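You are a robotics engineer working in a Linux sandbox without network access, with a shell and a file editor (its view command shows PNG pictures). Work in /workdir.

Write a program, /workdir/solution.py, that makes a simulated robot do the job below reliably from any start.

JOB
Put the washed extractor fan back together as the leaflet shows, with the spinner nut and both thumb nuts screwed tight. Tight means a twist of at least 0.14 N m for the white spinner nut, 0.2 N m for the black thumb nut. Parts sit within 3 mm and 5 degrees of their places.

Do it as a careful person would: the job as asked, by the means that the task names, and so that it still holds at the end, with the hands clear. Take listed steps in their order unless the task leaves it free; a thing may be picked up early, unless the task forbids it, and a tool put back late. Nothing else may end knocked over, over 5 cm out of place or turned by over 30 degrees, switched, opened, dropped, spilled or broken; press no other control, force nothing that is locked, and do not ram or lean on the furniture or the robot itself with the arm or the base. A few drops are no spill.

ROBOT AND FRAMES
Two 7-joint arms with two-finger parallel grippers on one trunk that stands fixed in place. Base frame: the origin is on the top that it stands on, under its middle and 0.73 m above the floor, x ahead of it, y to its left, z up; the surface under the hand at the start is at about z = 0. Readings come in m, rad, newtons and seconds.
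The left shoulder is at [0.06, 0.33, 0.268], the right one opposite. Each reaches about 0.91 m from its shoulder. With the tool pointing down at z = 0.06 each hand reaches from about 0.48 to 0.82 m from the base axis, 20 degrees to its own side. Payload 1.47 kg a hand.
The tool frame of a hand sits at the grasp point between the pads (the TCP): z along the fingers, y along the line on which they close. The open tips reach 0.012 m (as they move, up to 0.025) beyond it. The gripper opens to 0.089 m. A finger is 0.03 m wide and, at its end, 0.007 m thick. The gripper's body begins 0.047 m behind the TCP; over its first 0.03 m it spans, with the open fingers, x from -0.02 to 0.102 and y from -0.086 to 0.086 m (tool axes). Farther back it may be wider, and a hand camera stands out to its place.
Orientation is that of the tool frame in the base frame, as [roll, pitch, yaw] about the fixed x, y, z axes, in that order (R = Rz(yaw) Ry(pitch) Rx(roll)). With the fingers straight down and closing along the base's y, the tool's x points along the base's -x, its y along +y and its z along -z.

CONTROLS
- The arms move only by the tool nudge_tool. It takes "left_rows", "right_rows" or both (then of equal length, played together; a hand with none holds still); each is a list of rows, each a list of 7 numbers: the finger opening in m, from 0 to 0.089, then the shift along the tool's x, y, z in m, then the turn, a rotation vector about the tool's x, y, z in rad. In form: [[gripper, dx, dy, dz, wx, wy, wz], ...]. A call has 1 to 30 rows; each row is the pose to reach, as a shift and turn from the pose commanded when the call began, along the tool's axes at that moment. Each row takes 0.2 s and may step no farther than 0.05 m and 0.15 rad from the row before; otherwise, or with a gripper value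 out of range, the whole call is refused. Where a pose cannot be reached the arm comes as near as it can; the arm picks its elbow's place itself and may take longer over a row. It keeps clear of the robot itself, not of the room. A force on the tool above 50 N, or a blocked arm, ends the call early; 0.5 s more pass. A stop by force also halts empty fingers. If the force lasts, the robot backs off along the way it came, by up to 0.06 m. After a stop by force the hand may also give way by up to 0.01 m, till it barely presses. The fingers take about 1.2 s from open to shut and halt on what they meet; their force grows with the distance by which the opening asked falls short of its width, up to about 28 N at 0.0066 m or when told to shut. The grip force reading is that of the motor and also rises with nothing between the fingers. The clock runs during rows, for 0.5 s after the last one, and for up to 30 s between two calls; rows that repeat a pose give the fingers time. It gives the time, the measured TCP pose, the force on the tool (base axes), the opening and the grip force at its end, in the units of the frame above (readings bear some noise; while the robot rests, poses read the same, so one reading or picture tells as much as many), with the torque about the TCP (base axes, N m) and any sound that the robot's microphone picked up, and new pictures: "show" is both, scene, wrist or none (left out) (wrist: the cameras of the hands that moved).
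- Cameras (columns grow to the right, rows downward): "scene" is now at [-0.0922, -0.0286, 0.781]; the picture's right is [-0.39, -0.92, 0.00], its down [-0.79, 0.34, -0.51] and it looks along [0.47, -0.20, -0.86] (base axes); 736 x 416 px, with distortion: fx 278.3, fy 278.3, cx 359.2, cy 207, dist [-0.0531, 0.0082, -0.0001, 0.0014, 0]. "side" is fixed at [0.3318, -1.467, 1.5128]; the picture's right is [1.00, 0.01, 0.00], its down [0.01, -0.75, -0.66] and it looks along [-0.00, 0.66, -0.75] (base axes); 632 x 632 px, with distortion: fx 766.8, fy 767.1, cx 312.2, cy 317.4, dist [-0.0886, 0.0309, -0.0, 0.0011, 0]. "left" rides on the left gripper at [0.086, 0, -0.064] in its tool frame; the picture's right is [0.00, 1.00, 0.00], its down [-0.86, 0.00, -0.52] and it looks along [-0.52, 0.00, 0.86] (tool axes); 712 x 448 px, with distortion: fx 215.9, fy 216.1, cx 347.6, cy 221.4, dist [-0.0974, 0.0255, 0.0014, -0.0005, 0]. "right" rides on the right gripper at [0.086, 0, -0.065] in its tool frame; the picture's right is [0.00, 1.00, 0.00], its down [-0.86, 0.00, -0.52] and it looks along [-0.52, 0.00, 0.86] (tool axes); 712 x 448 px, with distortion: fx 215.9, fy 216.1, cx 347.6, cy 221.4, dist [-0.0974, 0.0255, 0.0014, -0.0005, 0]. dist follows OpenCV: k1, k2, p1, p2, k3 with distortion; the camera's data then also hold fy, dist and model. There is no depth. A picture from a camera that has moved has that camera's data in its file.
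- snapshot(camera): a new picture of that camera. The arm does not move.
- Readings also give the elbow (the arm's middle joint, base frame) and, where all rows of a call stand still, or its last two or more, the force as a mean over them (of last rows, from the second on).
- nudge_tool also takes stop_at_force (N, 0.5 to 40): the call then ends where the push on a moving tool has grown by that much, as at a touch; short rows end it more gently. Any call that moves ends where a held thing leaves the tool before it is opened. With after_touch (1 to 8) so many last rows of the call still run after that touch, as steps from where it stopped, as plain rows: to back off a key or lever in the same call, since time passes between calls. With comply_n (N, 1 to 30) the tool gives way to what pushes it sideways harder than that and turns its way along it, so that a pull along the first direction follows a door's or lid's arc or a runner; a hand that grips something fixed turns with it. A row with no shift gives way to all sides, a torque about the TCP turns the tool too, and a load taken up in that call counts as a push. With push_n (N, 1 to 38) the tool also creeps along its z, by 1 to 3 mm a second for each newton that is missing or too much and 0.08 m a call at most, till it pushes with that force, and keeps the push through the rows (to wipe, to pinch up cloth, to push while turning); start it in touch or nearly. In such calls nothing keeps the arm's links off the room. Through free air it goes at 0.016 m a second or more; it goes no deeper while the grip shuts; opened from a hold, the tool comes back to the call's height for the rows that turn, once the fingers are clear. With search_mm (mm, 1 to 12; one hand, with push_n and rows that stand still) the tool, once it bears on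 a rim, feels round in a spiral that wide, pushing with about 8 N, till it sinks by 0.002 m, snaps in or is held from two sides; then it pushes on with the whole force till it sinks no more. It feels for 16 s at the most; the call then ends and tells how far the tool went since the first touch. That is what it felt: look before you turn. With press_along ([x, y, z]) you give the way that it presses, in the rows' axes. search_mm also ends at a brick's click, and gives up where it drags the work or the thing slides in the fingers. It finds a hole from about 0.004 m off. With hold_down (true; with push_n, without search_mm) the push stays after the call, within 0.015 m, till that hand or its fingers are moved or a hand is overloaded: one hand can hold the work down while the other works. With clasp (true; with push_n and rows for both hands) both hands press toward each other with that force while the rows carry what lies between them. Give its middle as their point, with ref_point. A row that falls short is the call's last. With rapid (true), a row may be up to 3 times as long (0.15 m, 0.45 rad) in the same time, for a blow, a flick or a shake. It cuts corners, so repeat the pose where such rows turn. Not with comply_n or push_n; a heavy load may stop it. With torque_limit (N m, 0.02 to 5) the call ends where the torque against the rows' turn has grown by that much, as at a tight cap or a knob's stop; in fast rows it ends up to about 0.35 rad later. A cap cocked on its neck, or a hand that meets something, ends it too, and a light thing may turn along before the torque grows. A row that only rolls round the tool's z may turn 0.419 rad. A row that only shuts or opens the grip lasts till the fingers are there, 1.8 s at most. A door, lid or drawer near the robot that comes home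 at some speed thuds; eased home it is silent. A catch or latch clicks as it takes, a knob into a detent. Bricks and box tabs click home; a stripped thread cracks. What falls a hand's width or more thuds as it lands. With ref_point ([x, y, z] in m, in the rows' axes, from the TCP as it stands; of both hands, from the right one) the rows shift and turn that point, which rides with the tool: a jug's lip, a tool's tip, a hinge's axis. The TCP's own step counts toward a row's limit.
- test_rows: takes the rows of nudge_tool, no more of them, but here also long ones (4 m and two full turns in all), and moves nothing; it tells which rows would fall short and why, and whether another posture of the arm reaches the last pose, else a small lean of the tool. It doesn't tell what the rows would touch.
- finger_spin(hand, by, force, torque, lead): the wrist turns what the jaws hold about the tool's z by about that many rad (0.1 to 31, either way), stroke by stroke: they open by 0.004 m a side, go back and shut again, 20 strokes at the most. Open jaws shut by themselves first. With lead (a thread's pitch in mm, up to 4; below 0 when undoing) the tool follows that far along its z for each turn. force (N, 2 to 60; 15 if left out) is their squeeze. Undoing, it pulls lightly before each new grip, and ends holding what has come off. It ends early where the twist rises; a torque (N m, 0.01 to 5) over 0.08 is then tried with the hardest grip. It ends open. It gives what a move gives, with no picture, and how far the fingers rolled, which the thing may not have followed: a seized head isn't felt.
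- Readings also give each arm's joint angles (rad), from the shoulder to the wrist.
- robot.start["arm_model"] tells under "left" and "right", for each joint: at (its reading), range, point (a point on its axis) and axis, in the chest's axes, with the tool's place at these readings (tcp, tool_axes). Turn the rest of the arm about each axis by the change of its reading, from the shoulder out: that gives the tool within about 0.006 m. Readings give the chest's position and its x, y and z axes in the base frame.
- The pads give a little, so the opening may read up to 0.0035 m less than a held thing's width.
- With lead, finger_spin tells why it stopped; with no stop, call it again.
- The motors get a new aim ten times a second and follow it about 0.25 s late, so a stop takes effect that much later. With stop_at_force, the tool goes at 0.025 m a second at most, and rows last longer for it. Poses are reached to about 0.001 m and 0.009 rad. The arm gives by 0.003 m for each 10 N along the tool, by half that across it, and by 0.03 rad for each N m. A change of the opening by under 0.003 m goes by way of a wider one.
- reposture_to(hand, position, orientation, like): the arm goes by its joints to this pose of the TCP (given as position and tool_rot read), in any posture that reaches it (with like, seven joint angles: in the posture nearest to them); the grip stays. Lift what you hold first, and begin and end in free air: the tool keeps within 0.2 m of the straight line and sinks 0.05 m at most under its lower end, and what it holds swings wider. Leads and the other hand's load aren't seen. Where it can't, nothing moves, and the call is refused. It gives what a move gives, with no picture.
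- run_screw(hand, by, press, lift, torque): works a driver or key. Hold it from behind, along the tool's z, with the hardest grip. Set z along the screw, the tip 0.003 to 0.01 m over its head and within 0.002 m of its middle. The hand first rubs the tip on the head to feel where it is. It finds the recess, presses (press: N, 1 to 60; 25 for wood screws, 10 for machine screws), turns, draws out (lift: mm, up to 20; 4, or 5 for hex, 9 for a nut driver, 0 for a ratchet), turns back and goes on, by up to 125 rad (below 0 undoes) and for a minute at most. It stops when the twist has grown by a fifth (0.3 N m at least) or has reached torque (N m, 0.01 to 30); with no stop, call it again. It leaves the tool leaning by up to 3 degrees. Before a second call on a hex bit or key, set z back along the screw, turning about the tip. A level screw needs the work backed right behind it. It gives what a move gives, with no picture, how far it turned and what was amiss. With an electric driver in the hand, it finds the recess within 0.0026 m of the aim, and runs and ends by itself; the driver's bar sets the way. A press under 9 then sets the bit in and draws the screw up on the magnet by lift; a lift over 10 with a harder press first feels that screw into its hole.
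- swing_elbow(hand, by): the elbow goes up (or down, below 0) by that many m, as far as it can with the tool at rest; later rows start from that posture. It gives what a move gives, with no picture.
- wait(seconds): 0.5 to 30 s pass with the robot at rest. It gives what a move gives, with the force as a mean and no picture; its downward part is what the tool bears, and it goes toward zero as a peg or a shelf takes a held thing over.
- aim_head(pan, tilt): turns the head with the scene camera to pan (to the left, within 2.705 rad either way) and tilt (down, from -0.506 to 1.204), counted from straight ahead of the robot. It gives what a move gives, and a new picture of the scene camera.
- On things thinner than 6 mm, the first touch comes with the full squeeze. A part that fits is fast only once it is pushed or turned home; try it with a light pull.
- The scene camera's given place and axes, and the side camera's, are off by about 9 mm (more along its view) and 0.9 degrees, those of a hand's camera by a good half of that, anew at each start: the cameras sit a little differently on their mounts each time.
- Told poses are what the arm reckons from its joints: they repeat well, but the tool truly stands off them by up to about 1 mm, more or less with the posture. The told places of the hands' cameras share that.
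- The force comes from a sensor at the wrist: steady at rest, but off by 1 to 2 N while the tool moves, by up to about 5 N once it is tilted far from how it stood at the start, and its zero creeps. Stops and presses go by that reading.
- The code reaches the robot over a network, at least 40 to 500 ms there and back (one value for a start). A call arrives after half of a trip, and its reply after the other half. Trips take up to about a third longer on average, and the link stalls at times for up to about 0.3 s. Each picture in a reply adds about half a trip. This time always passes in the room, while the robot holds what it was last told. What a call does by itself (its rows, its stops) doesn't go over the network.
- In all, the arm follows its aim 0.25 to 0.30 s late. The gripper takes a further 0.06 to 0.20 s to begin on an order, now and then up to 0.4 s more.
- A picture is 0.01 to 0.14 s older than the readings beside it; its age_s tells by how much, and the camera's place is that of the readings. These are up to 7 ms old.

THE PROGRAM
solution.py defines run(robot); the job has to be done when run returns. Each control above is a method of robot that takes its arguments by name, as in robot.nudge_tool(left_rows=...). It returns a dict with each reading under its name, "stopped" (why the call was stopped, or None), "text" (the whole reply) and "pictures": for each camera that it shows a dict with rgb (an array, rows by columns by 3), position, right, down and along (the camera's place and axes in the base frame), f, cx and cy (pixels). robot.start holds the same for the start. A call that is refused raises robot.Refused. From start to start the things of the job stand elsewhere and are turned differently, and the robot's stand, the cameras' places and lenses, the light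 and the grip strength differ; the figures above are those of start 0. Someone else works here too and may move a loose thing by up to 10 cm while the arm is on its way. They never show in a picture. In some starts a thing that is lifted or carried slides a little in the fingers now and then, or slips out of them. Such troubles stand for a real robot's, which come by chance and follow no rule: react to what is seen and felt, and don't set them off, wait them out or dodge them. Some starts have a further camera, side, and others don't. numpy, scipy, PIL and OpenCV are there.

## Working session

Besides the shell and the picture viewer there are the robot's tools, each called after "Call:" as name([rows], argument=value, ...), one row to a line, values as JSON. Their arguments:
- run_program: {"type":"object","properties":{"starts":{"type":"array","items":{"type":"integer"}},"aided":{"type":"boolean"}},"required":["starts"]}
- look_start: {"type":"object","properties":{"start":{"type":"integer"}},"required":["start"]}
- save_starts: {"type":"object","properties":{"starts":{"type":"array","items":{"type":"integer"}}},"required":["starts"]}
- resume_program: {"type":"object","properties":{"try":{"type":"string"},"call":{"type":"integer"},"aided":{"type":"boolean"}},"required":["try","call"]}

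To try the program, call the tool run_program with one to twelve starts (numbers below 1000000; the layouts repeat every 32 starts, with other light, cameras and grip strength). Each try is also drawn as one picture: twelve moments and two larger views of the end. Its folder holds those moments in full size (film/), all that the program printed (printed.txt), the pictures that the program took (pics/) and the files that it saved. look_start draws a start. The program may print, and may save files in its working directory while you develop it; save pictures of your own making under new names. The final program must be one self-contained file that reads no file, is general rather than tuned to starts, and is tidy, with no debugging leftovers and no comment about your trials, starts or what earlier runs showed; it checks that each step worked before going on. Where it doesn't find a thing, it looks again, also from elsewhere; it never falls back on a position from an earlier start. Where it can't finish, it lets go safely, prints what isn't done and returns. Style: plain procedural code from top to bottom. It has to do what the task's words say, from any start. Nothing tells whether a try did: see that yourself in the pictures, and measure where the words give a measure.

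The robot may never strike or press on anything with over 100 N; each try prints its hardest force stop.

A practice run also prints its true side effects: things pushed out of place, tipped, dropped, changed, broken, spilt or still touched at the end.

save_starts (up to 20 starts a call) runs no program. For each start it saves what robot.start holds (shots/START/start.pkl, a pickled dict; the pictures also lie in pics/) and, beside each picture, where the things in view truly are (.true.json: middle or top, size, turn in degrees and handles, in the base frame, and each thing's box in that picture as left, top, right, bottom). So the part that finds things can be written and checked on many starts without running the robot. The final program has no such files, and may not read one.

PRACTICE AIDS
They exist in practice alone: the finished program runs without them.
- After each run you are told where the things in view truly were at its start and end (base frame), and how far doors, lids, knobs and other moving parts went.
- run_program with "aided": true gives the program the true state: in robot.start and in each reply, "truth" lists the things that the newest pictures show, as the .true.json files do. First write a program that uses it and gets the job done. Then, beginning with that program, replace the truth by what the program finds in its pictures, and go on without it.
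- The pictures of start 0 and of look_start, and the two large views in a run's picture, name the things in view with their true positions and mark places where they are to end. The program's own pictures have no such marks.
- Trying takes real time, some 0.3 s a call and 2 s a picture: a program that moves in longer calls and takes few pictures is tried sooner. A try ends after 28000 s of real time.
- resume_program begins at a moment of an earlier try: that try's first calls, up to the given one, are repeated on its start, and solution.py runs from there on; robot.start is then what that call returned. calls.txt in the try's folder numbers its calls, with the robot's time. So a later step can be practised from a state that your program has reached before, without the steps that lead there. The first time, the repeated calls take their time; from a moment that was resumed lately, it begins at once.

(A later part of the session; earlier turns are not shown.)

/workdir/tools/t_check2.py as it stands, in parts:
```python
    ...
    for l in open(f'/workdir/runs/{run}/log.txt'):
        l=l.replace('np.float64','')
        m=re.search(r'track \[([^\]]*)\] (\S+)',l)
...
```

Call:
run_program(starts=[76,113,61,116,115,78,134,154,151,159,135,129], aided=true)

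```text
start 76: the program ran to its end; ended at 1395 s after 707 calls; force stops 0; side effects: none; picture: runs/038_start76/film.png
truly, at the start (base frame, m): extractor fan frame middle [0.307, -0.2, 0.057], turned -90.0 degrees; black shaft collar middle [0.114, -0.248, 0.006], turned -130.0 degrees; blue propeller middle [0.266, -0.415, 0.017], turned -90.0 degrees; orange oil trap middle [0.065, -0.527, 0.015], turned 75.0 degrees; white front panel middle [0.308, 0.054, 0.015], turned -90.0 degrees; cream louvre slat middle [0.202, -0.59, 0.014], turned -90.0 degrees; cream louvre slat middle [0.224, -0.59, 0.014], turned -90.0 degrees; cream louvre slat middle [0.246, -0.59, 0.014], turned -90.0 degrees; cream louvre slat middle [0.268, -0.59, 0.014], turned -90.0 degrees; cream louvre slat middle [0.29, -0.59, 0.014], turned -90.0 degrees; cream louvre slat middle [0.312, -0.59, 0.014], turned -90.0 degrees; cream louvre slat middle [0.334, -0.59, 0.014], turned -90.0 degrees; silver clamp bar middle [0.308, 0.259, 0.02], turned -90.0 degrees; silver clamp bar middle [0.308, 0.203, 0.02], turned -90.0 degrees; white spinner nut middle [0.407, -0.614, 0.014], turned -59.0 degrees; black thumb nut middle [0.367, -0.492, 0.012], turned 16.0 degrees
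truly, at the end (base frame, m): extractor fan frame middle [0.306, -0.199, 0.057], turned -90.0 degrees; black shaft collar middle [0.328, -0.199, 0.034], turned -158.0 degrees; blue propeller middle [0.326, -0.198, 0.053], turned 67.0 degrees; orange oil trap middle [0.065, -0.527, 0.015], turned 75.0 degrees; white front panel middle [0.328, -0.201, 0.095], turned -90.0 degrees; cream louvre slat middle [0.306, -0.2, 0.099], turned -90.0 degrees; cream louvre slat middle [0.284, -0.2, 0.099], turned -90.0 degrees; cream louvre slat middle [0.262, -0.199, 0.099], turned -90.0 degrees; cream louvre slat middle [0.393, -0.201, 0.099], turned -90.0 degrees; cream louvre slat middle [0.35, -0.2, 0.099], turned -90.0 degrees; cream louvre slat middle [0.372, -0.2, 0.099], turned -90.0 degrees; cream louvre slat middle [0.328, -0.2, 0.099], turned -90.0 degrees; silver clamp bar middle [0.329, -0.102, 0.105], turned -90.0 degrees; silver clamp bar middle [0.326, -0.299, 0.105], turned -90.0 degrees; white spinner nut middle [0.327, -0.2, 0.077], turned 171.0 degrees; black thumb nut middle [0.328, -0.102, 0.11], turned 168.0 degrees
SKIPPED the oil trap is not to be found
The fan is put together and its three nuts are tight.

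start 113: the program ran to its end; ended at 1307 s after 739 calls; force stops 0; side effects: none; picture: runs/038_start113/film.png
truly, at the start (base frame, m): extractor fan frame middle [0.307, -0.2, 0.057], turned -90.0 degrees; black shaft collar middle [0.144, -0.224, 0.006], turned 3.0 degrees; blue propeller middle [0.266, -0.415, 0.017], turned -90.0 degrees; orange oil trap middle [0.13, -0.601, 0.015], turned 89.0 degrees; white front panel middle [0.308, 0.054, 0.015], turned -90.0 degrees; cream louvre slat middle [0.202, -0.59, 0.014], turned -90.0 degrees; cream louvre slat middle [0.224, -0.59, 0.014], turned -90.0 degrees; cream louvre slat middle [0.246, -0.59, 0.014], turned -90.0 degrees; cream louvre slat middle [0.268, -0.59, 0.014], turned -90.0 degrees; cream louvre slat middle [0.29, -0.59, 0.014], turned -90.0 degrees; cream louvre slat middle [0.312, -0.59, 0.014], turned -90.0 degrees; cream louvre slat middle [0.334, -0.59, 0.014], turned -90.0 degrees; silver clamp bar middle [0.308, 0.259, 0.02], turned -90.0 degrees; silver clamp bar middle [0.308, 0.203, 0.02], turned -90.0 degrees; white spinner nut middle [0.518, -0.532, 0.01], turned 173.0 degrees; black thumb nut middle [0.406, -0.653, 0.012], turned -124.0 degrees
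truly, at the end (base frame, m): extractor fan frame middle [0.307, -0.197, 0.057], turned -90.0 degrees; black shaft collar middle [0.329, -0.197, 0.034], turned -31.0 degrees; blue propeller middle [0.33, -0.195, 0.053], turned -13.0 degrees; orange oil trap middle [0.196, -0.198, 0.059], turned -90.0 degrees; white front panel middle [0.329, -0.198, 0.095], turned -90.0 degrees; cream louvre slat middle [0.373, -0.197, 0.099], turned -90.0 degrees; cream louvre slat middle [0.395, -0.197, 0.099], turned -90.0 degrees; cream louvre slat middle [0.285, -0.197, 0.099], turned -90.0 degrees; cream louvre slat middle [0.307, -0.197, 0.099], turned -90.0 degrees; cream louvre slat middle [0.329, -0.197, 0.099], turned -90.0 degrees; cream louvre slat middle [0.351, -0.198, 0.099], turned -90.0 degrees; cream louvre slat middle [0.263, -0.197, 0.099], turned -90.0 degrees; silver clamp bar middle [0.329, -0.295, 0.105], turned -90.0 degrees; silver clamp bar middle [0.328, -0.1, 0.105], turned -91.0 degrees; white spinner nut middle [0.328, -0.197, 0.077], turned -46.0 degrees; black thumb nut middle [0.328, -0.295, 0.11], turned 8.0 degrees
the spinner nut is no longer where it was; trying again
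the slat does not go into its place; trying again
the slat does not go into its place; trying again
the slat slipped out of the fingers; trying again
the slat does not go into its place; trying again
the thumb nut has not caught its thread; trying again
the thumb nut has not caught its thread; trying again
The fan is put together and its three nuts are tight.

start 61: the program ran to its end; ended at 1266 s after 680 calls; force stops 0; side effects: none; picture: runs/038_start61/film.png
truly, at the start (base frame, m): extractor fan frame middle [0.307, -0.2, 0.057], turned -90.0 degrees; black shaft collar middle [0.365, -0.371, 0.01], turned -76.0 degrees; blue propeller middle [0.266, -0.415, 0.017], turned -90.0 degrees; orange oil trap middle [0.509, -0.651, 0.015], turned -78.0 degrees; white front panel middle [0.308, 0.054, 0.015], turned -90.0 degrees; cream louvre slat middle [0.202, -0.59, 0.014], turned -90.0 degrees; cream louvre slat middle [0.224, -0.59, 0.014], turned -90.0 degrees; cream louvre slat middle [0.246, -0.59, 0.014], turned -90.0 degrees; cream louvre slat middle [0.268, -0.59, 0.014], turned -90.0 degrees; cream louvre slat middle [0.29, -0.59, 0.014], turned -90.0 degrees; cream louvre slat middle [0.312, -0.59, 0.014], turned -90.0 degrees; cream louvre slat middle [0.334, -0.59, 0.014], turned -90.0 degrees; silver clamp bar middle [0.308, 0.259, 0.02], turned -90.0 degrees; silver clamp bar middle [0.308, 0.203, 0.02], turned -90.0 degrees; white spinner nut middle [0.13, -0.465, 0.01], turned 32.0 degrees; black thumb nut middle [0.403, -0.59, 0.012], turned -42.0 degrees
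truly, at the end (base frame, m): extractor fan frame middle [0.308, -0.201, 0.057], turned -90.0 degrees; black shaft collar middle [0.329, -0.202, 0.034], turned 44.0 degrees; blue propeller middle [0.329, -0.199, 0.053], turned 0.0 degrees; orange oil trap middle [0.196, -0.2, 0.059], turned 89.0 degrees; white front panel middle [0.329, -0.201, 0.095], turned -90.0 degrees; cream louvre slat middle [0.352, -0.201, 0.099], turned -90.0 degrees; cream louvre slat middle [0.396, -0.201, 0.099], turned -90.0 degrees; cream louvre slat middle [0.286, -0.201, 0.099], turned -90.0 degrees; cream louvre slat middle [0.264, -0.2, 0.099], turned -90.0 degrees; cream louvre slat middle [0.308, -0.201, 0.099], turned -90.0 degrees; cream louvre slat middle [0.374, -0.201, 0.099], turned -90.0 degrees; cream louvre slat middle [0.33, -0.2, 0.099], turned -90.0 degrees; silver clamp bar middle [0.329, -0.104, 0.105], turned -90.0 degrees; silver clamp bar middle [0.329, -0.3, 0.105], turned -90.0 degrees; white spinner nut middle [0.329, -0.201, 0.077], turned -4.0 degrees; black thumb nut middle [0.329, -0.299, 0.11], turned 125.0 degrees
the fingers did not get down beside the collar; trying again
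The fan is put together and its three nuts are tight.

start 116: the program ran to its end; ended at 1222 s after 681 calls; force stops 0; side effects: none; picture: runs/038_start116/film.png
truly, at the start (base frame, m): extractor fan frame middle [0.307, 0.0, 0.057], turned -90.0 degrees; black shaft collar middle [0.488, -0.416, 0.006], turned -123.0 degrees; blue propeller middle [0.281, -0.206, 0.017], turned 0.0 degrees; orange oil trap middle [0.405, -0.425, 0.019], turned -90.0 degrees; white front panel middle [0.307, 0.255, 0.015], turned -90.0 degrees; cream louvre slat middle [0.202, -0.39, 0.014], turned -90.0 degrees; cream louvre slat middle [0.224, -0.39, 0.014], turned -90.0 degrees; cream louvre slat middle [0.246, -0.39, 0.014], turned -90.0 degrees; cream louvre slat middle [0.268, -0.39, 0.014], turned -90.0 degrees; cream louvre slat middle [0.29, -0.39, 0.014], turned -90.0 degrees; cream louvre slat middle [0.312, -0.39, 0.014], turned -90.0 degrees; cream louvre slat middle [0.334, -0.39, 0.014], turned -90.0 degrees; silver clamp bar middle [0.308, 0.46, 0.02], turned -90.0 degrees; silver clamp bar middle [0.308, 0.404, 0.02], turned -90.0 degrees; white spinner nut middle [0.145, -0.147, 0.01], turned 97.0 degrees; black thumb nut middle [0.503, -0.355, 0.008], turned 84.0 degrees
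truly, at the end (base frame, m): extractor fan frame middle [0.308, 0.0, 0.057], turned -90.0 degrees; blue propeller middle [0.326, 0.001, 0.053], turned 67.0 degrees; orange oil trap middle [0.196, 0.0, 0.059], turned 90.0 degrees; white front panel middle [0.329, 0.0, 0.095], turned -90.0 degrees; cream louvre slat middle [0.373, -0.001, 0.099], turned -90.0 degrees; cream louvre slat middle [0.395, 0.001, 0.099], turned -90.0 degrees; cream louvre slat middle [0.329, 0.001, 0.099], turned -90.0 degrees; cream louvre slat middle [0.351, 0.0, 0.099], turned -90.0 degrees; cream louvre slat middle [0.285, 0.0, 0.099], turned -90.0 degrees; cream louvre slat middle [0.307, 0.0, 0.099], turned -90.0 degrees; cream louvre slat middle [0.263, 0.0, 0.099], turned -90.0 degrees; silver clamp bar middle [0.329, 0.098, 0.105], turned -90.0 degrees; silver clamp bar middle [0.329, -0.099, 0.105], turned -90.0 degrees; white spinner nut middle [0.329, 0.0, 0.077], turned -178.0 degrees; black thumb nut middle [0.329, 0.098, 0.11], turned 161.0 degrees; black thumb nut middle [0.329, -0.098, 0.11], turned 169.0 degrees
the slat does not go into its place; trying again
the slat does not go into its place; trying again
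the slat does not go into its place; trying again
The fan is put together and its three nuts are tight.

start 115: the program crashed; ended at 1165 s after 622 calls; force stops 0; side effects: none; picture: runs/038_start115/film.png
truly, at the start (base frame, m): extractor fan frame middle [0.307, 0.1, 0.057], turned -90.0 degrees; black shaft collar middle [0.398, -0.049, 0.01], turned 53.0 degrees; blue propeller middle [0.266, -0.115, 0.017], turned -90.0 degrees; orange oil trap middle [0.391, -0.284, 0.019], turned 131.0 degrees; white front panel middle [0.308, 0.354, 0.015], turned -90.0 degrees; cream louvre slat middle [0.202, -0.29, 0.014], turned -90.0 degrees; cream louvre slat middle [0.224, -0.29, 0.014], turned -90.0 degrees; cream louvre slat middle [0.246, -0.29, 0.014], turned -90.0 degrees; cream louvre slat middle [0.268, -0.29, 0.014], turned -90.0 degrees; cream louvre slat middle [0.29, -0.29, 0.014], turned -90.0 degrees; cream louvre slat middle [0.312, -0.29, 0.014], turned -90.0 degrees; cream louvre slat middle [0.334, -0.29, 0.014], turned -90.0 degrees; silver clamp bar middle [0.308, 0.559, 0.02], turned -90.0 degrees; silver clamp bar middle [0.308, 0.503, 0.02], turned -90.0 degrees; white spinner nut middle [0.52, -0.334, 0.01], turned -63.0 degrees; black thumb nut middle [0.084, -0.222, 0.008], turned -121.0 degrees
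truly, at the end (base frame, m): extractor fan frame middle [0.307, 0.1, 0.057], turned -90.0 degrees; black shaft collar middle [0.329, 0.1, 0.034], turned 144.0 degrees; blue propeller middle [0.331, 0.101, 0.053], turned -67.0 degrees; orange oil trap middle [0.196, 0.101, 0.059], turned -89.0 degrees; white front panel middle [0.328, 0.099, 0.095], turned -90.0 degrees; cream louvre slat middle [0.284, 0.099, 0.099], turned -90.0 degrees; cream louvre slat middle [0.328, 0.099, 0.099], turned -90.0 degrees; cream louvre slat middle [0.394, 0.099, 0.099], turned -90.0 degrees; cream louvre slat middle [0.35, 0.099, 0.099], turned -90.0 degrees; cream louvre slat middle [0.307, 0.099, 0.099], turned -90.0 degrees; cream louvre slat middle [0.372, 0.1, 0.099], turned -90.0 degrees; cream louvre slat middle [0.262, 0.1, 0.099], turned -89.0 degrees; silver clamp bar middle [0.328, 0.197, 0.106], turned 90.0 degrees; silver clamp bar middle [0.329, 0.001, 0.105], turned 90.0 degrees; white spinner nut middle [0.329, 0.1, 0.077], turned 59.0 degrees; black thumb nut middle [0.449, -0.443, 0.022], turned 93.0 degrees
the slat does not go into its place; trying again
the right hand was stopped on its way (out of reach); trying again
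Traceback (most recent call last):
  File "solution.py", line 1497, in run
    install(robot, name, seat)
    ~~~~~~~^^^^^^^^^^^^^^^^^^^
  File "solution.py", line 1362, in install
    fetch(robot, PARTS[name])
    ~~~~~^^^^^^^^^^^^^^^^^^^^
  File "solution.py", line 1088, in fetch
    kind, pose, view = locate(robot, part)
                       ~~~~~~^^^^^^^^^^^^^
  File "solution.py", line 802, in locate
    find = look_over(robot, kind, likely_places(kind))
                                  ~~~~~~~~~~~~~^^^^^^
  File "solution.py", line 729, in likely_places
    for score, pose, views in search(SURVEYS[part.hand], part.rough, middle, (0.38, 0.5), part.floor,
                              ~~~~~~^^^^^^^^^^^^^^^^^^^^^^^^^^^^^^^^^^^^^^^^^^^^^^^^^^^^^^^^^^^^^^^^^
  File "solution.py", line 437, in search
    scores, turns, places = zip(*(match(view, outline, middle, half, z, yaws, step) for view in views))
    ^^^^^^^^^^^^^^^^^^^^^
ValueError: not enough values to unpack (expected 3, got 0)

start 78: the program ran to its end; ended at 1302 s after 703 calls; force stops 0; side effects: none; picture: runs/038_start78/film.png
truly, at the start (base frame, m): extractor fan frame middle [0.307, -0.2, 0.057], turned -90.0 degrees; black shaft collar middle [0.403, -0.37, 0.01], turned -90.0 degrees; blue propeller middle [0.266, -0.415, 0.017], turned -90.0 degrees; orange oil trap middle [0.405, -0.625, 0.019], turned -90.0 degrees; white front panel middle [0.303, 0.059, 0.015], turned -91.0 degrees; cream louvre slat middle [0.202, -0.59, 0.014], turned -90.0 degrees; cream louvre slat middle [0.224, -0.59, 0.014], turned -90.0 degrees; cream louvre slat middle [0.246, -0.59, 0.014], turned -90.0 degrees; cream louvre slat middle [0.268, -0.59, 0.014], turned -90.0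 degrees; cream louvre slat middle [0.29, -0.59, 0.014], turned -90.0 degrees; cream louvre slat middle [0.312, -0.59, 0.014], turned -90.0 degrees; cream louvre slat middle [0.334, -0.59, 0.014], turned -90.0 degrees; silver clamp bar middle [0.306, 0.264, 0.02], turned -91.0 degrees; silver clamp bar middle [0.305, 0.208, 0.02], turned -91.0 degrees; white spinner nut middle [0.134, -0.396, 0.01], turned -145.0 degrees; black thumb nut middle [0.151, -0.492, 0.008], turned -63.0 degrees
truly, at the end (base frame, m): extractor fan frame middle [0.307, -0.201, 0.057], turned -90.0 degrees; black shaft collar middle [0.329, -0.201, 0.034], turned 27.0 degrees; blue propeller middle [0.326, -0.199, 0.053], turned 73.0 degrees; orange oil trap middle [0.195, -0.199, 0.059], turned 90.0 degrees; white front panel middle [0.329, -0.2, 0.095], turned -90.0 degrees; cream louvre slat middle [0.351, -0.2, 0.099], turned -90.0 degrees; cream louvre slat middle [0.263, -0.199, 0.099], turned -90.0 degrees; cream louvre slat middle [0.395, -0.2, 0.099], turned -90.0 degrees; cream louvre slat middle [0.373, -0.2, 0.099], turned -90.0 degrees; cream louvre slat middle [0.329, -0.201, 0.099], turned -90.0 degrees; cream louvre slat middle [0.306, -0.2, 0.099], turned -90.0 degrees; cream louvre slat middle [0.284, -0.199, 0.099], turned -90.0 degrees; silver clamp bar middle [0.328, -0.102, 0.105], turned -90.0 degrees; silver clamp bar middle [0.328, -0.298, 0.105], turned -90.0 degrees; white spinner nut middle [0.329, -0.201, 0.077], turned -48.0 degrees; black thumb nut middle [0.329, -0.103, 0.11], turned -18.0 degrees
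the thumb nut is no longer where it was; trying again
The fan is put together and its three nuts are tight.

start 134: the program ran to its end; ended at 1615 s after 849 calls; force stops 0; side effects: none; picture: runs/038_start134/film.png
truly, at the start (base frame, m): extractor fan frame middle [0.307, -0.2, 0.057], turned -90.0 degrees; black shaft collar middle [0.386, -0.48, 0.01], turned -167.0 degrees; blue propeller middle [0.266, -0.415, 0.017], turned -90.0 degrees; orange oil trap middle [0.526, -0.562, 0.015], turned 101.0 degrees; white front panel middle [0.303, 0.059, 0.015], turned -91.0 degrees; cream louvre slat middle [0.202, -0.59, 0.014], turned -90.0 degrees; cream louvre slat middle [0.224, -0.59, 0.014], turned -90.0 degrees; cream louvre slat middle [0.246, -0.59, 0.014], turned -90.0 degrees; cream louvre slat middle [0.268, -0.59, 0.014], turned -90.0 degrees; cream louvre slat middle [0.29, -0.59, 0.014], turned -90.0 degrees; cream louvre slat middle [0.312, -0.59, 0.014], turned -90.0 degrees; cream louvre slat middle [0.334, -0.59, 0.014], turned -90.0 degrees; silver clamp bar middle [0.307, 0.264, 0.02], turned -91.0 degrees; silver clamp bar middle [0.306, 0.208, 0.02], turned -91.0 degrees; white spinner nut middle [0.133, -0.523, 0.01], turned -15.0 degrees; black thumb nut middle [0.118, -0.224, 0.008], turned -134.0 degrees
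truly, at the end (base frame, m): extractor fan frame middle [0.308, -0.198, 0.057], turned -89.0 degrees; black shaft collar middle [0.33, -0.198, 0.034], turned -68.0 degrees; blue propeller middle [0.331, -0.196, 0.053], turned -31.0 degrees; orange oil trap middle [0.197, -0.199, 0.059], turned -89.0 degrees; white front panel middle [0.33, -0.198, 0.095], turned -90.0 degrees; cream louvre slat middle [0.286, -0.198, 0.099], turned -90.0 degrees; cream louvre slat middle [0.395, -0.198, 0.099], turned -89.0 degrees; cream louvre slat middle [0.352, -0.198, 0.099], turned -90.0 degrees; cream louvre slat middle [0.374, -0.198, 0.099], turned -90.0 degrees; cream louvre slat middle [0.33, -0.198, 0.099], turned -89.0 degrees; cream louvre slat middle [0.264, -0.198, 0.099], turned 90.0 degrees; cream louvre slat middle [0.308, -0.198, 0.099], turned -90.0 degrees; silver clamp bar middle [0.33, -0.296, 0.105], turned -89.0 degrees; silver clamp bar middle [0.329, -0.101, 0.105], turned -90.0 degrees; white spinner nut middle [0.329, -0.198, 0.077], turned -146.0 degrees; black thumb nut middle [0.328, -0.1, 0.11], turned -157.0 degrees
the slat slipped out of the fingers; trying again
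the left hand did not get hold of the slat; trying again
the left hand did not get hold of the slat; trying again
the left hand did not get hold of the slat; trying again
the left hand did not get hold of the slat; trying again
the left hand did not get hold of the slat; trying again
the left hand did not get hold of the slat; trying again
The fan is put together and its three nuts are tight.

start 154: the program ran to its end; ended at 1429 s after 782 calls; force stops 0; side effects: none; picture: runs/038_start154/film.png
truly, at the start (base frame, m): extractor fan frame middle [0.307, -0.2, 0.057], turned -90.0 degrees; black shaft collar middle [0.109, -0.192, 0.006], turned 11.0 degrees; blue propeller middle [0.266, -0.415, 0.017], turned -90.0 degrees; orange oil trap middle [0.507, -0.635, 0.015], turned -131.0 degrees; white front panel middle [0.308, 0.054, 0.015], turned -90.0 degrees; cream louvre slat middle [0.202, -0.59, 0.014], turned -90.0 degrees; cream louvre slat middle [0.224, -0.59, 0.014], turned -90.0 degrees; cream louvre slat middle [0.246, -0.59, 0.014], turned -90.0 degrees; cream louvre slat middle [0.268, -0.59, 0.014], turned -90.0 degrees; cream louvre slat middle [0.29, -0.59, 0.014], turned -90.0 degrees; cream louvre slat middle [0.312, -0.59, 0.014], turned -90.0 degrees; cream louvre slat middle [0.334, -0.59, 0.014], turned -90.0 degrees; silver clamp bar middle [0.308, 0.259, 0.02], turned -90.0 degrees; silver clamp bar middle [0.308, 0.203, 0.02], turned -90.0 degrees; white spinner nut middle [0.006, -0.495, 0.01], turned -6.0 degrees; black thumb nut middle [0.37, -0.512, 0.012], turned 134.0 degrees
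truly, at the end (base frame, m): extractor fan frame middle [0.308, -0.2, 0.057], turned -90.0 degrees; black shaft collar middle [0.329, -0.2, 0.034], turned -36.0 degrees; blue propeller middle [0.329, -0.198, 0.053], turned 2.0 degrees; orange oil trap middle [0.196, -0.2, 0.059], turned 91.0 degrees; white front panel middle [0.33, -0.201, 0.095], turned -89.0 degrees; cream louvre slat middle [0.352, -0.2, 0.099], turned -89.0 degrees; cream louvre slat middle [0.374, -0.2, 0.099], turned -89.0 degrees; cream louvre slat middle [0.307, -0.201, 0.099], turned -89.0 degrees; cream louvre slat middle [0.329, -0.2, 0.099], turned -89.0 degrees; cream louvre slat middle [0.396, -0.2, 0.099], turned -89.0 degrees; cream louvre slat middle [0.286, -0.2, 0.099], turned -89.0 degrees; cream louvre slat middle [0.264, -0.201, 0.099], turned -89.0 degrees; silver clamp bar middle [0.328, -0.102, 0.105], turned -89.0 degrees; silver clamp bar middle [0.33, -0.298, 0.105], turned -89.0 degrees; white spinner nut middle [0.329, -0.2, 0.077], turned -171.0 degrees; black thumb nut middle [0.329, -0.298, 0.11], turned 166.0 degrees
the spinner nut is no longer where it was; trying again
the panel slipped out of the fingers; trying again
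the slat does not go into its place; trying again
The fan is put together and its three nuts are tight.

start 151: the program ran to its end; ended at 1246 s after 639 calls; force stops 0; side effects: none; picture: runs/038_start151/film.png
truly, at the start (base frame, m): extractor fan frame middle [0.357, 0.05, 0.057], turned -90.0 degrees; black shaft collar middle [0.425, -0.097, 0.01], turned 77.0 degrees; blue propeller middle [0.316, -0.165, 0.017], turned -90.0 degrees; orange oil trap middle [0.455, -0.375, 0.019], turned -90.0 degrees; white front panel middle [0.358, 0.304, 0.015], turned -90.0 degrees; cream louvre slat middle [0.252, -0.34, 0.014], turned -90.0 degrees; cream louvre slat middle [0.274, -0.34, 0.014], turned -90.0 degrees; cream louvre slat middle [0.296, -0.34, 0.014], turned -90.0 degrees; cream louvre slat middle [0.318, -0.34, 0.014], turned -90.0 degrees; cream louvre slat middle [0.34, -0.34, 0.014], turned -90.0 degrees; cream louvre slat middle [0.362, -0.34, 0.014], turned -90.0 degrees; cream louvre slat middle [0.384, -0.34, 0.014], turned -90.0 degrees; silver clamp bar middle [0.358, 0.509, 0.02], turned -90.0 degrees; silver clamp bar middle [0.358, 0.453, 0.02], turned -90.0 degrees; white spinner nut middle [0.139, -0.134, 0.01], turned 137.0 degrees; black thumb nut middle [0.551, -0.251, 0.008], turned 11.0 degrees
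truly, at the end (base frame, m): extractor fan frame middle [0.358, 0.05, 0.057], turned -90.0 degrees; blue propeller middle [0.38, 0.052, 0.053], turned -30.0 degrees; orange oil trap middle [0.246, 0.049, 0.059], turned 90.0 degrees; white front panel middle [0.38, 0.05, 0.095], turned -90.0 degrees; cream louvre slat middle [0.446, 0.05, 0.099], turned -90.0 degrees; cream louvre slat middle [0.358, 0.051, 0.099], turned -90.0 degrees; cream louvre slat middle [0.403, 0.051, 0.099], turned -90.0 degrees; cream louvre slat middle [0.424, 0.051, 0.099], turned -90.0 degrees; cream louvre slat middle [0.336, 0.05, 0.099], turned -90.0 degrees; cream louvre slat middle [0.38, 0.051, 0.099], turned -90.0 degrees; cream louvre slat middle [0.314, 0.051, 0.099], turned -90.0 degrees; silver clamp bar middle [0.38, -0.048, 0.105], turned -90.0 degrees; silver clamp bar middle [0.38, 0.149, 0.106], turned -90.0 degrees; white spinner nut middle [0.379, 0.05, 0.077], turned -129.0 degrees; black thumb nut middle [0.379, -0.048, 0.11], turned 72.0 degrees; black thumb nut middle [0.357, -0.504, 0.023], turned -102.0 degrees
the spinner nut is no longer where it was; trying again
SKIPPED the thumb nut is not to be found
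The fan is put together and its three nuts are tight.

start 159: the program ran to its end; ended at 1293 s after 649 calls; force stops 0; side effects: none; picture: runs/038_start159/film.png
truly, at the start (base frame, m): extractor fan frame middle [0.307, 0.0, 0.057], turned -90.0 degrees; black shaft collar middle [0.118, -0.001, 0.006], turned -29.0 degrees; blue propeller middle [0.253, -0.205, 0.017], turned -169.0 degrees; orange oil trap middle [0.377, -0.419, 0.019], turned 92.0 degrees; white front panel middle [0.308, 0.254, 0.015], turned -90.0 degrees; cream louvre slat middle [0.202, -0.39, 0.014], turned -90.0 degrees; cream louvre slat middle [0.224, -0.39, 0.014], turned -90.0 degrees; cream louvre slat middle [0.246, -0.39, 0.014], turned -90.0 degrees; cream louvre slat middle [0.268, -0.39, 0.014], turned -90.0 degrees; cream louvre slat middle [0.29, -0.39, 0.014], turned -90.0 degrees; cream louvre slat middle [0.312, -0.39, 0.014], turned -90.0 degrees; cream louvre slat middle [0.334, -0.39, 0.014], turned -90.0 degrees; silver clamp bar middle [0.308, 0.459, 0.02], turned -90.0 degrees; silver clamp bar middle [0.308, 0.403, 0.02], turned -90.0 degrees; white spinner nut middle [0.508, -0.315, 0.01], turned 113.0 degrees; black thumb nut middle [0.479, -0.418, 0.008], turned 30.0 degrees
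truly, at the end (base frame, m): extractor fan frame middle [0.307, 0.0, 0.057], turned -90.0 degrees; black shaft collar middle [0.329, 0.0, 0.034], turned -24.0 degrees; blue propeller middle [0.332, 0.0, 0.053], turned -112.0 degrees; orange oil trap middle [0.197, 0.001, 0.059], turned -90.0 degrees; white front panel middle [0.33, 0.001, 0.095], turned -90.0 degrees; cream louvre slat middle [0.396, 0.001, 0.099], turned -90.0 degrees; cream louvre slat middle [0.264, 0.003, 0.099], turned -90.0 degrees; cream louvre slat middle [0.33, 0.002, 0.099], turned -90.0 degrees; cream louvre slat middle [0.352, 0.001, 0.099], turned -90.0 degrees; cream louvre slat middle [0.308, 0.001, 0.099], turned -90.0 degrees; cream louvre slat middle [0.374, 0.0, 0.099], turned -90.0 degrees; cream louvre slat middle [0.285, 0.001, 0.099], turned -90.0 degrees; silver clamp bar middle [0.329, 0.099, 0.105], turned -90.0 degrees; silver clamp bar middle [0.329, -0.097, 0.105], turned -90.0 degrees; white spinner nut middle [0.329, 0.0, 0.077], turned -157.0 degrees; black thumb nut middle [0.329, -0.098, 0.11], turned 38.0 degrees
The fan is put together and its three nuts are tight.

start 135: the program ran to its end; ended at 1472 s after 715 calls; force stops 0; side effects: none; picture: runs/038_start135/film.png
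truly, at the start (base frame, m): extractor fan frame middle [0.357, -0.2, 0.057], turned -90.0 degrees; black shaft collar middle [0.453, -0.571, 0.01], turned 124.0 degrees; blue propeller middle [0.316, -0.415, 0.017], turned -90.0 degrees; orange oil trap middle [0.541, -0.645, 0.015], turned -154.0 degrees; white front panel middle [0.358, 0.054, 0.015], turned -90.0 degrees; cream louvre slat middle [0.252, -0.59, 0.014], turned -90.0 degrees; cream louvre slat middle [0.274, -0.59, 0.014], turned -90.0 degrees; cream louvre slat middle [0.296, -0.59, 0.014], turned -90.0 degrees; cream louvre slat middle [0.318, -0.59, 0.014], turned -90.0 degrees; cream louvre slat middle [0.34, -0.59, 0.014], turned -90.0 degrees; cream louvre slat middle [0.362, -0.59, 0.014], turned -90.0 degrees; cream louvre slat middle [0.384, -0.59, 0.014], turned -90.0 degrees; silver clamp bar middle [0.358, 0.259, 0.02], turned -90.0 degrees; silver clamp bar middle [0.249, 0.204, 0.021], turned -89.0 degrees; white spinner nut middle [0.442, -0.438, 0.014], turned -128.0 degrees; black thumb nut middle [0.564, -0.509, 0.008], turned -99.0 degrees
truly, at the end (base frame, m): extractor fan frame middle [0.358, -0.2, 0.057], turned -90.0 degrees; black shaft collar middle [0.379, -0.2, 0.034], turned 110.0 degrees; blue propeller middle [0.377, -0.199, 0.053], turned 68.0 degrees; orange oil trap middle [0.247, -0.2, 0.059], turned -91.0 degrees; white front panel middle [0.38, -0.2, 0.095], turned -90.0 degrees; cream louvre slat middle [0.358, -0.199, 0.099], turned -90.0 degrees; cream louvre slat middle [0.38, -0.2, 0.099], turned -90.0 degrees; cream louvre slat middle [0.402, -0.199, 0.099], turned -90.0 degrees; cream louvre slat middle [0.446, -0.2, 0.099], turned -90.0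 degrees; cream louvre slat middle [0.314, -0.199, 0.099], turned -90.0 degrees; cream louvre slat middle [0.424, -0.199, 0.099], turned -90.0 degrees; cream louvre slat middle [0.336, -0.199, 0.099], turned -90.0 degrees; silver clamp bar middle [0.379, -0.298, 0.105], turned -90.0 degrees; silver clamp bar middle [0.379, -0.103, 0.105], turned -90.0 degrees; white spinner nut middle [0.379, -0.2, 0.077], turned -20.0 degrees; black thumb nut middle [0.379, -0.102, 0.11], turned -7.0 degrees
The fan is put together and its three nuts are tight.

start 129: the program ran to its end; ended at 1342 s after 718 calls; force stops 0; side effects: none; picture: runs/038_start129/film.png
truly, at the start (base frame, m): extractor fan frame middle [0.357, 0.05, 0.057], turned -90.0 degrees; black shaft collar middle [0.191, -0.243, 0.006], turned -161.0 degrees; blue propeller middle [0.316, -0.165, 0.017], turned -90.0 degrees; orange oil trap middle [0.44, -0.394, 0.019], turned 16.0 degrees; white front panel middle [0.358, 0.304, 0.015], turned -90.0 degrees; cream louvre slat middle [0.252, -0.34, 0.014], turned -90.0 degrees; cream louvre slat middle [0.274, -0.34, 0.014], turned -90.0 degrees; cream louvre slat middle [0.296, -0.34, 0.014], turned -90.0 degrees; cream louvre slat middle [0.318, -0.34, 0.014], turned -90.0 degrees; cream louvre slat middle [0.34, -0.34, 0.014], turned -90.0 degrees; cream louvre slat middle [0.362, -0.34, 0.014], turned -90.0 degrees; cream louvre slat middle [0.384, -0.34, 0.014], turned -90.0 degrees; silver clamp bar middle [0.358, 0.509, 0.02], turned -90.0 degrees; silver clamp bar middle [0.358, 0.453, 0.02], turned -90.0 degrees; white spinner nut middle [0.182, -0.045, 0.01], turned 73.0 degrees; black thumb nut middle [0.563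, -0.32, 0.008], turned -122.0 degrees
truly, at the end (base frame, m): extractor fan frame middle [0.358, 0.05, 0.057], turned -90.0 degrees; black shaft collar middle [0.348, -0.519, 0.023], turned 103.0 degrees; blue propeller middle [0.381, 0.051, 0.041], turned -41.0 degrees; orange oil trap middle [0.247, 0.05, 0.059], turned 90.0 degrees; white front panel middle [0.38, 0.05, 0.095], turned -90.0 degrees; cream louvre slat middle [0.446, 0.05, 0.099], turned -90.0 degrees; cream louvre slat middle [0.402, 0.051, 0.099], turned -90.0 degrees; cream louvre slat middle [0.424, 0.05, 0.099], turned -90.0 degrees; cream louvre slat middle [0.314, 0.051, 0.099], turned -90.0 degrees; cream louvre slat middle [0.359, 0.051, 0.099], turned -90.0 degrees; cream louvre slat middle [0.381, 0.049, 0.099], turned -90.0 degrees; cream louvre slat middle [0.337, 0.051, 0.099], turned -90.0 degrees; silver clamp bar middle [0.381, -0.048, 0.105], turned -90.0 degrees; silver clamp bar middle [0.38, 0.148, 0.105], turned -90.0 degrees; white spinner nut middle [0.379, 0.05, 0.077], turned 34.0 degrees; black thumb nut middle [0.379, 0.148, 0.11], turned -56.0 degrees
SKIPPED the collar is not to be found
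The fan is put together and its three nuts are tight.
```

```bash
cd /workdir; grep -n "" runs/038_start129/log.txt | sed 's/np.float64//g' | head -60 | cut -c1-200
```

```text
1:[0 c0 v-1] checkpoint 1
2:[0 c0 v-1] INSTALL collar 0 None
3:[48 c29 v12] frame right [379.8  48.7   0.    0.1] [ 1.4  0.8  7.6 -0.4  0.   0.5]
4:[48 c29 v12]   tray [ 359.5 -262.6    0.     0.1] 0.97
5:[48 c29 v12] likely collar [((1.2), [190.8, -244.8]), ((1.01), [565.7, -319.3]), ((0.91), [443.0, -264.1]), ((0.68), [-11.8, -346.2])]
6:[58 c31 v12]   repostured [0.728, -0.841, 0.012, 2.651, 0.01, 1.332, 1.726]
7:[60 c33 v13]   tray [ 358.9 -260.6    0.     0.2] 0.96
8:[60 c33 v13]   spot collar 0.76 [ 192.7 -244.6    2.    -0.5] 0.97 0.55 
9:[60 c33 v13]   spot collar 0.35 [ 298.3 -187.9    2.     0. ] 0.25 0.55 
10:[60 c33 v13]   spot collar 0.32 [ 297.5 -143.7    2.    -0.4] 0.11 0.55 
11:[60 c33 v13]   spot collar 0.32 [ 117.8 -286.4    2.    -0. ] 0.06 0.55 
12:[62 c35 v13]   choice 0.66 [ 192.7 -244.6    2.    -0.5] [ -1.2   0.  -29.8   0.  -17.2  -0. ] 0 of 139
13:[66 c37 v14]   hover [ 191.5 -244.6   -0.8   -0.5] 0.75 truth [([191, -243], [0, 12], -71.0, 0)]
14:[71 c40 v14]   shut [ 191.  -244.6   29.8   -0.6] F[0.3 0.  0.1] M[0.01 0.04 0.02] gap 22.0 grip 27.9 stop None
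15:[72 c41 v14]   load 0.2
16:[74 c42 v14] INSTALL collar 0 right
17:[74 c43 v14]   choice 0.11 [ 349.7 -520.3    0.  -102.1] [ -1.2   0.  -29.8  -0.  -17.2  -0. ] 0 of 1127
18:[84 c45 v14]   set down [ 350.5 -520.3    9.1 -102.1] [ 350.7 -519.3   38.9 -102.1] F[-0.3  0.7  3.6] M[-0.02  0.04  0.  ] gap 22.0 grip 27.9 stop stopped in row 6 (right hand): the force on the to
19:[89 c48 v14] INSTALL collar 0 None
20:[93 c50 v14]   repostured [-0.461, -0.426, -0.003, 2.391, 0.002, 1.176, 1.688]
21:[94 c52 v15]   tray [ 358.4 -263.4    0.     0.1] 0.81
22:[94 c52 v15]   spot collar 0.47 [ 399.8 -402.2    2.    -0. ] 0.39 0.55 
23:[94 c52 v15]   spot collar 0.4 [ 429.2 -412.9    2.    27.4] 0.22 0.55 
24:[94 c52 v15]   spot collar 0.37 [ 475.2 -400.8    2.    -2. ] 0.25 0.55 
25:[94 c52 v15]   spot collar 0.35 [ 452.4 -406.5    2.     6.9] 0.25 0.55 
26:[94 c52 v15]   spot collar 0.32 [ 259.3 -420.6    2.    -1.4] 0.28 0.55 
27:[94 c52 v15]   spot collar 0.31 [ 451.5 -616.8    2.    -0. ] 0.31 0.55 
28:[98 c54 v16]   tray [ 358.9 -260.5    0.     0.1] 0.89
29:[98 c54 v16]   spot collar 0.36 [ 298.7 -187.1    2.     0. ] 0.22 0.55 
30:[98 c54 v16]   spot collar 0.32 [ 118.9 -286.8    2.    11.8] 0.11 0.55 
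31:[98 c54 v16]   spot collar 0.31 [ 297.4 -143.5    2.    -0. ] 0.14 0.55 
32:[98 c54 v16]   spot collar 0.31 [ 126.6 -298.9    2.     3.5] 0.11 0.55 
33:[98 c54 v16] likely collar [((1.01), [565.7, -319.3]), ((0.91), [443.0, -264.1]), ((0.68), [-11.8, -346.2]), ((0.66), [253.7, 0.5])]
34:[105 c56 v17]   tray [ 357.6 -262.7    0.     0.2] 0.67
35:[105 c56 v17]   spot collar 0.59 [ 561.6 -321.4    2.     0.3] 0.36 0.83 
36:[105 c56 v17]   spot collar 0.4 [ 451.2 -392.6    2.    -0.1] 0.25 0.55 
37:[105 c56 v17]   spot collar 0.4 [ 450.5 -275.9    2.    -7.1] 0.25 0.55 
38:[105 c56 v17]   spot collar 0.36 [ 481.5 -383.     2.     3.8] 0.09 0.55 
39:[105 c56 v17]   spot collar 0.33 [ 502.7 -348.7    2.     1.9] 0.14 0.55 
40:[105 c56 v17]   spot collar 0.33 [ 502.  -255.3    2.     1.5] 0.19 0.55 
41:[105 c56 v17]   spot collar 0.32 [ 501.1 -288.5    2.     0.3] 0.22 0.55 
42:[105 c56 v17]   spot collar 0.32 [ 500.7 -214.3    2.    -0.1] 0.22 0.55 
43:[109 c58 v18]   tray [ 359.5 -260.9    0.     0.1] 0.96
44:[109 c58 v18]   spot collar 0.72 [ 564.6 -319.     2.     0. ] 0.39 0.67 
45:[109 c58 v18]   spot collar 0.7 [ 444.1 -265.8    2.    -0.3] 0.36 0.71 
46:[109 c58 v18]   spot collar 0.35 [ 329.  -170.3    2.     0.7] 0.19 0.55 
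47:[109 c58 v18]   spot collar 0.31 [ 491.  -280.9    2.     0.6] 0.11 0.55 
48:[109 c58 v18]   spot collar 0.31 [ 336.3 -158.3    2.    -0.5] 0.39 0.55 
49:[109 c58 v18]   spot collar 0.3 [ 388.5 -168.1    2.     0.4] 0.2 0.55 
50:[117 c61 v19]   tray [ 110.  -205.     0.     5.7] 0.0
51:[117 c61 v19]   spot collar 0.5 [ -82.4 -461.9    2.     0. ] 0.34 0.55 
52:[117 c61 v19]   spot collar 0.48 [-103.9 -357.5    2.    12.2] 0.31 0.55 
53:[117 c61 v19]   spot collar 0.45 [ -15.6 -331.1    2.     0. ] 0.25 0.55 
54:[117 c61 v19]   spot collar 0.4 [-108.3 -427.5    2.    -5.3] 0.25 0.55 
55:[117 c61 v19]   spot collar 0.4 [  -2.9 -301.2    2.   -28.4] 0.17 0.55 
56:[117 c61 v19]   spot collar 0.4 [ -82.7 -294.8    2.    -0. ] 0.19 0.55 
57:[127 c64 v20]   tray [ 359.4 -261.9    0.     0.2] 0.39
58:[127 c64 v20]   spot collar 0.42 [254.4   1.2   2.  -16.6] 0.23 0.55 
59:[127 c64 v20]   spot collar 0.41 [251.1 -77.3   2.   -0. ] 0.14 0.55 
60:[127 c64 v20]   spot collar 0.32 [185.1 -25.9   2.    0. ] 0.08 0.55 
```

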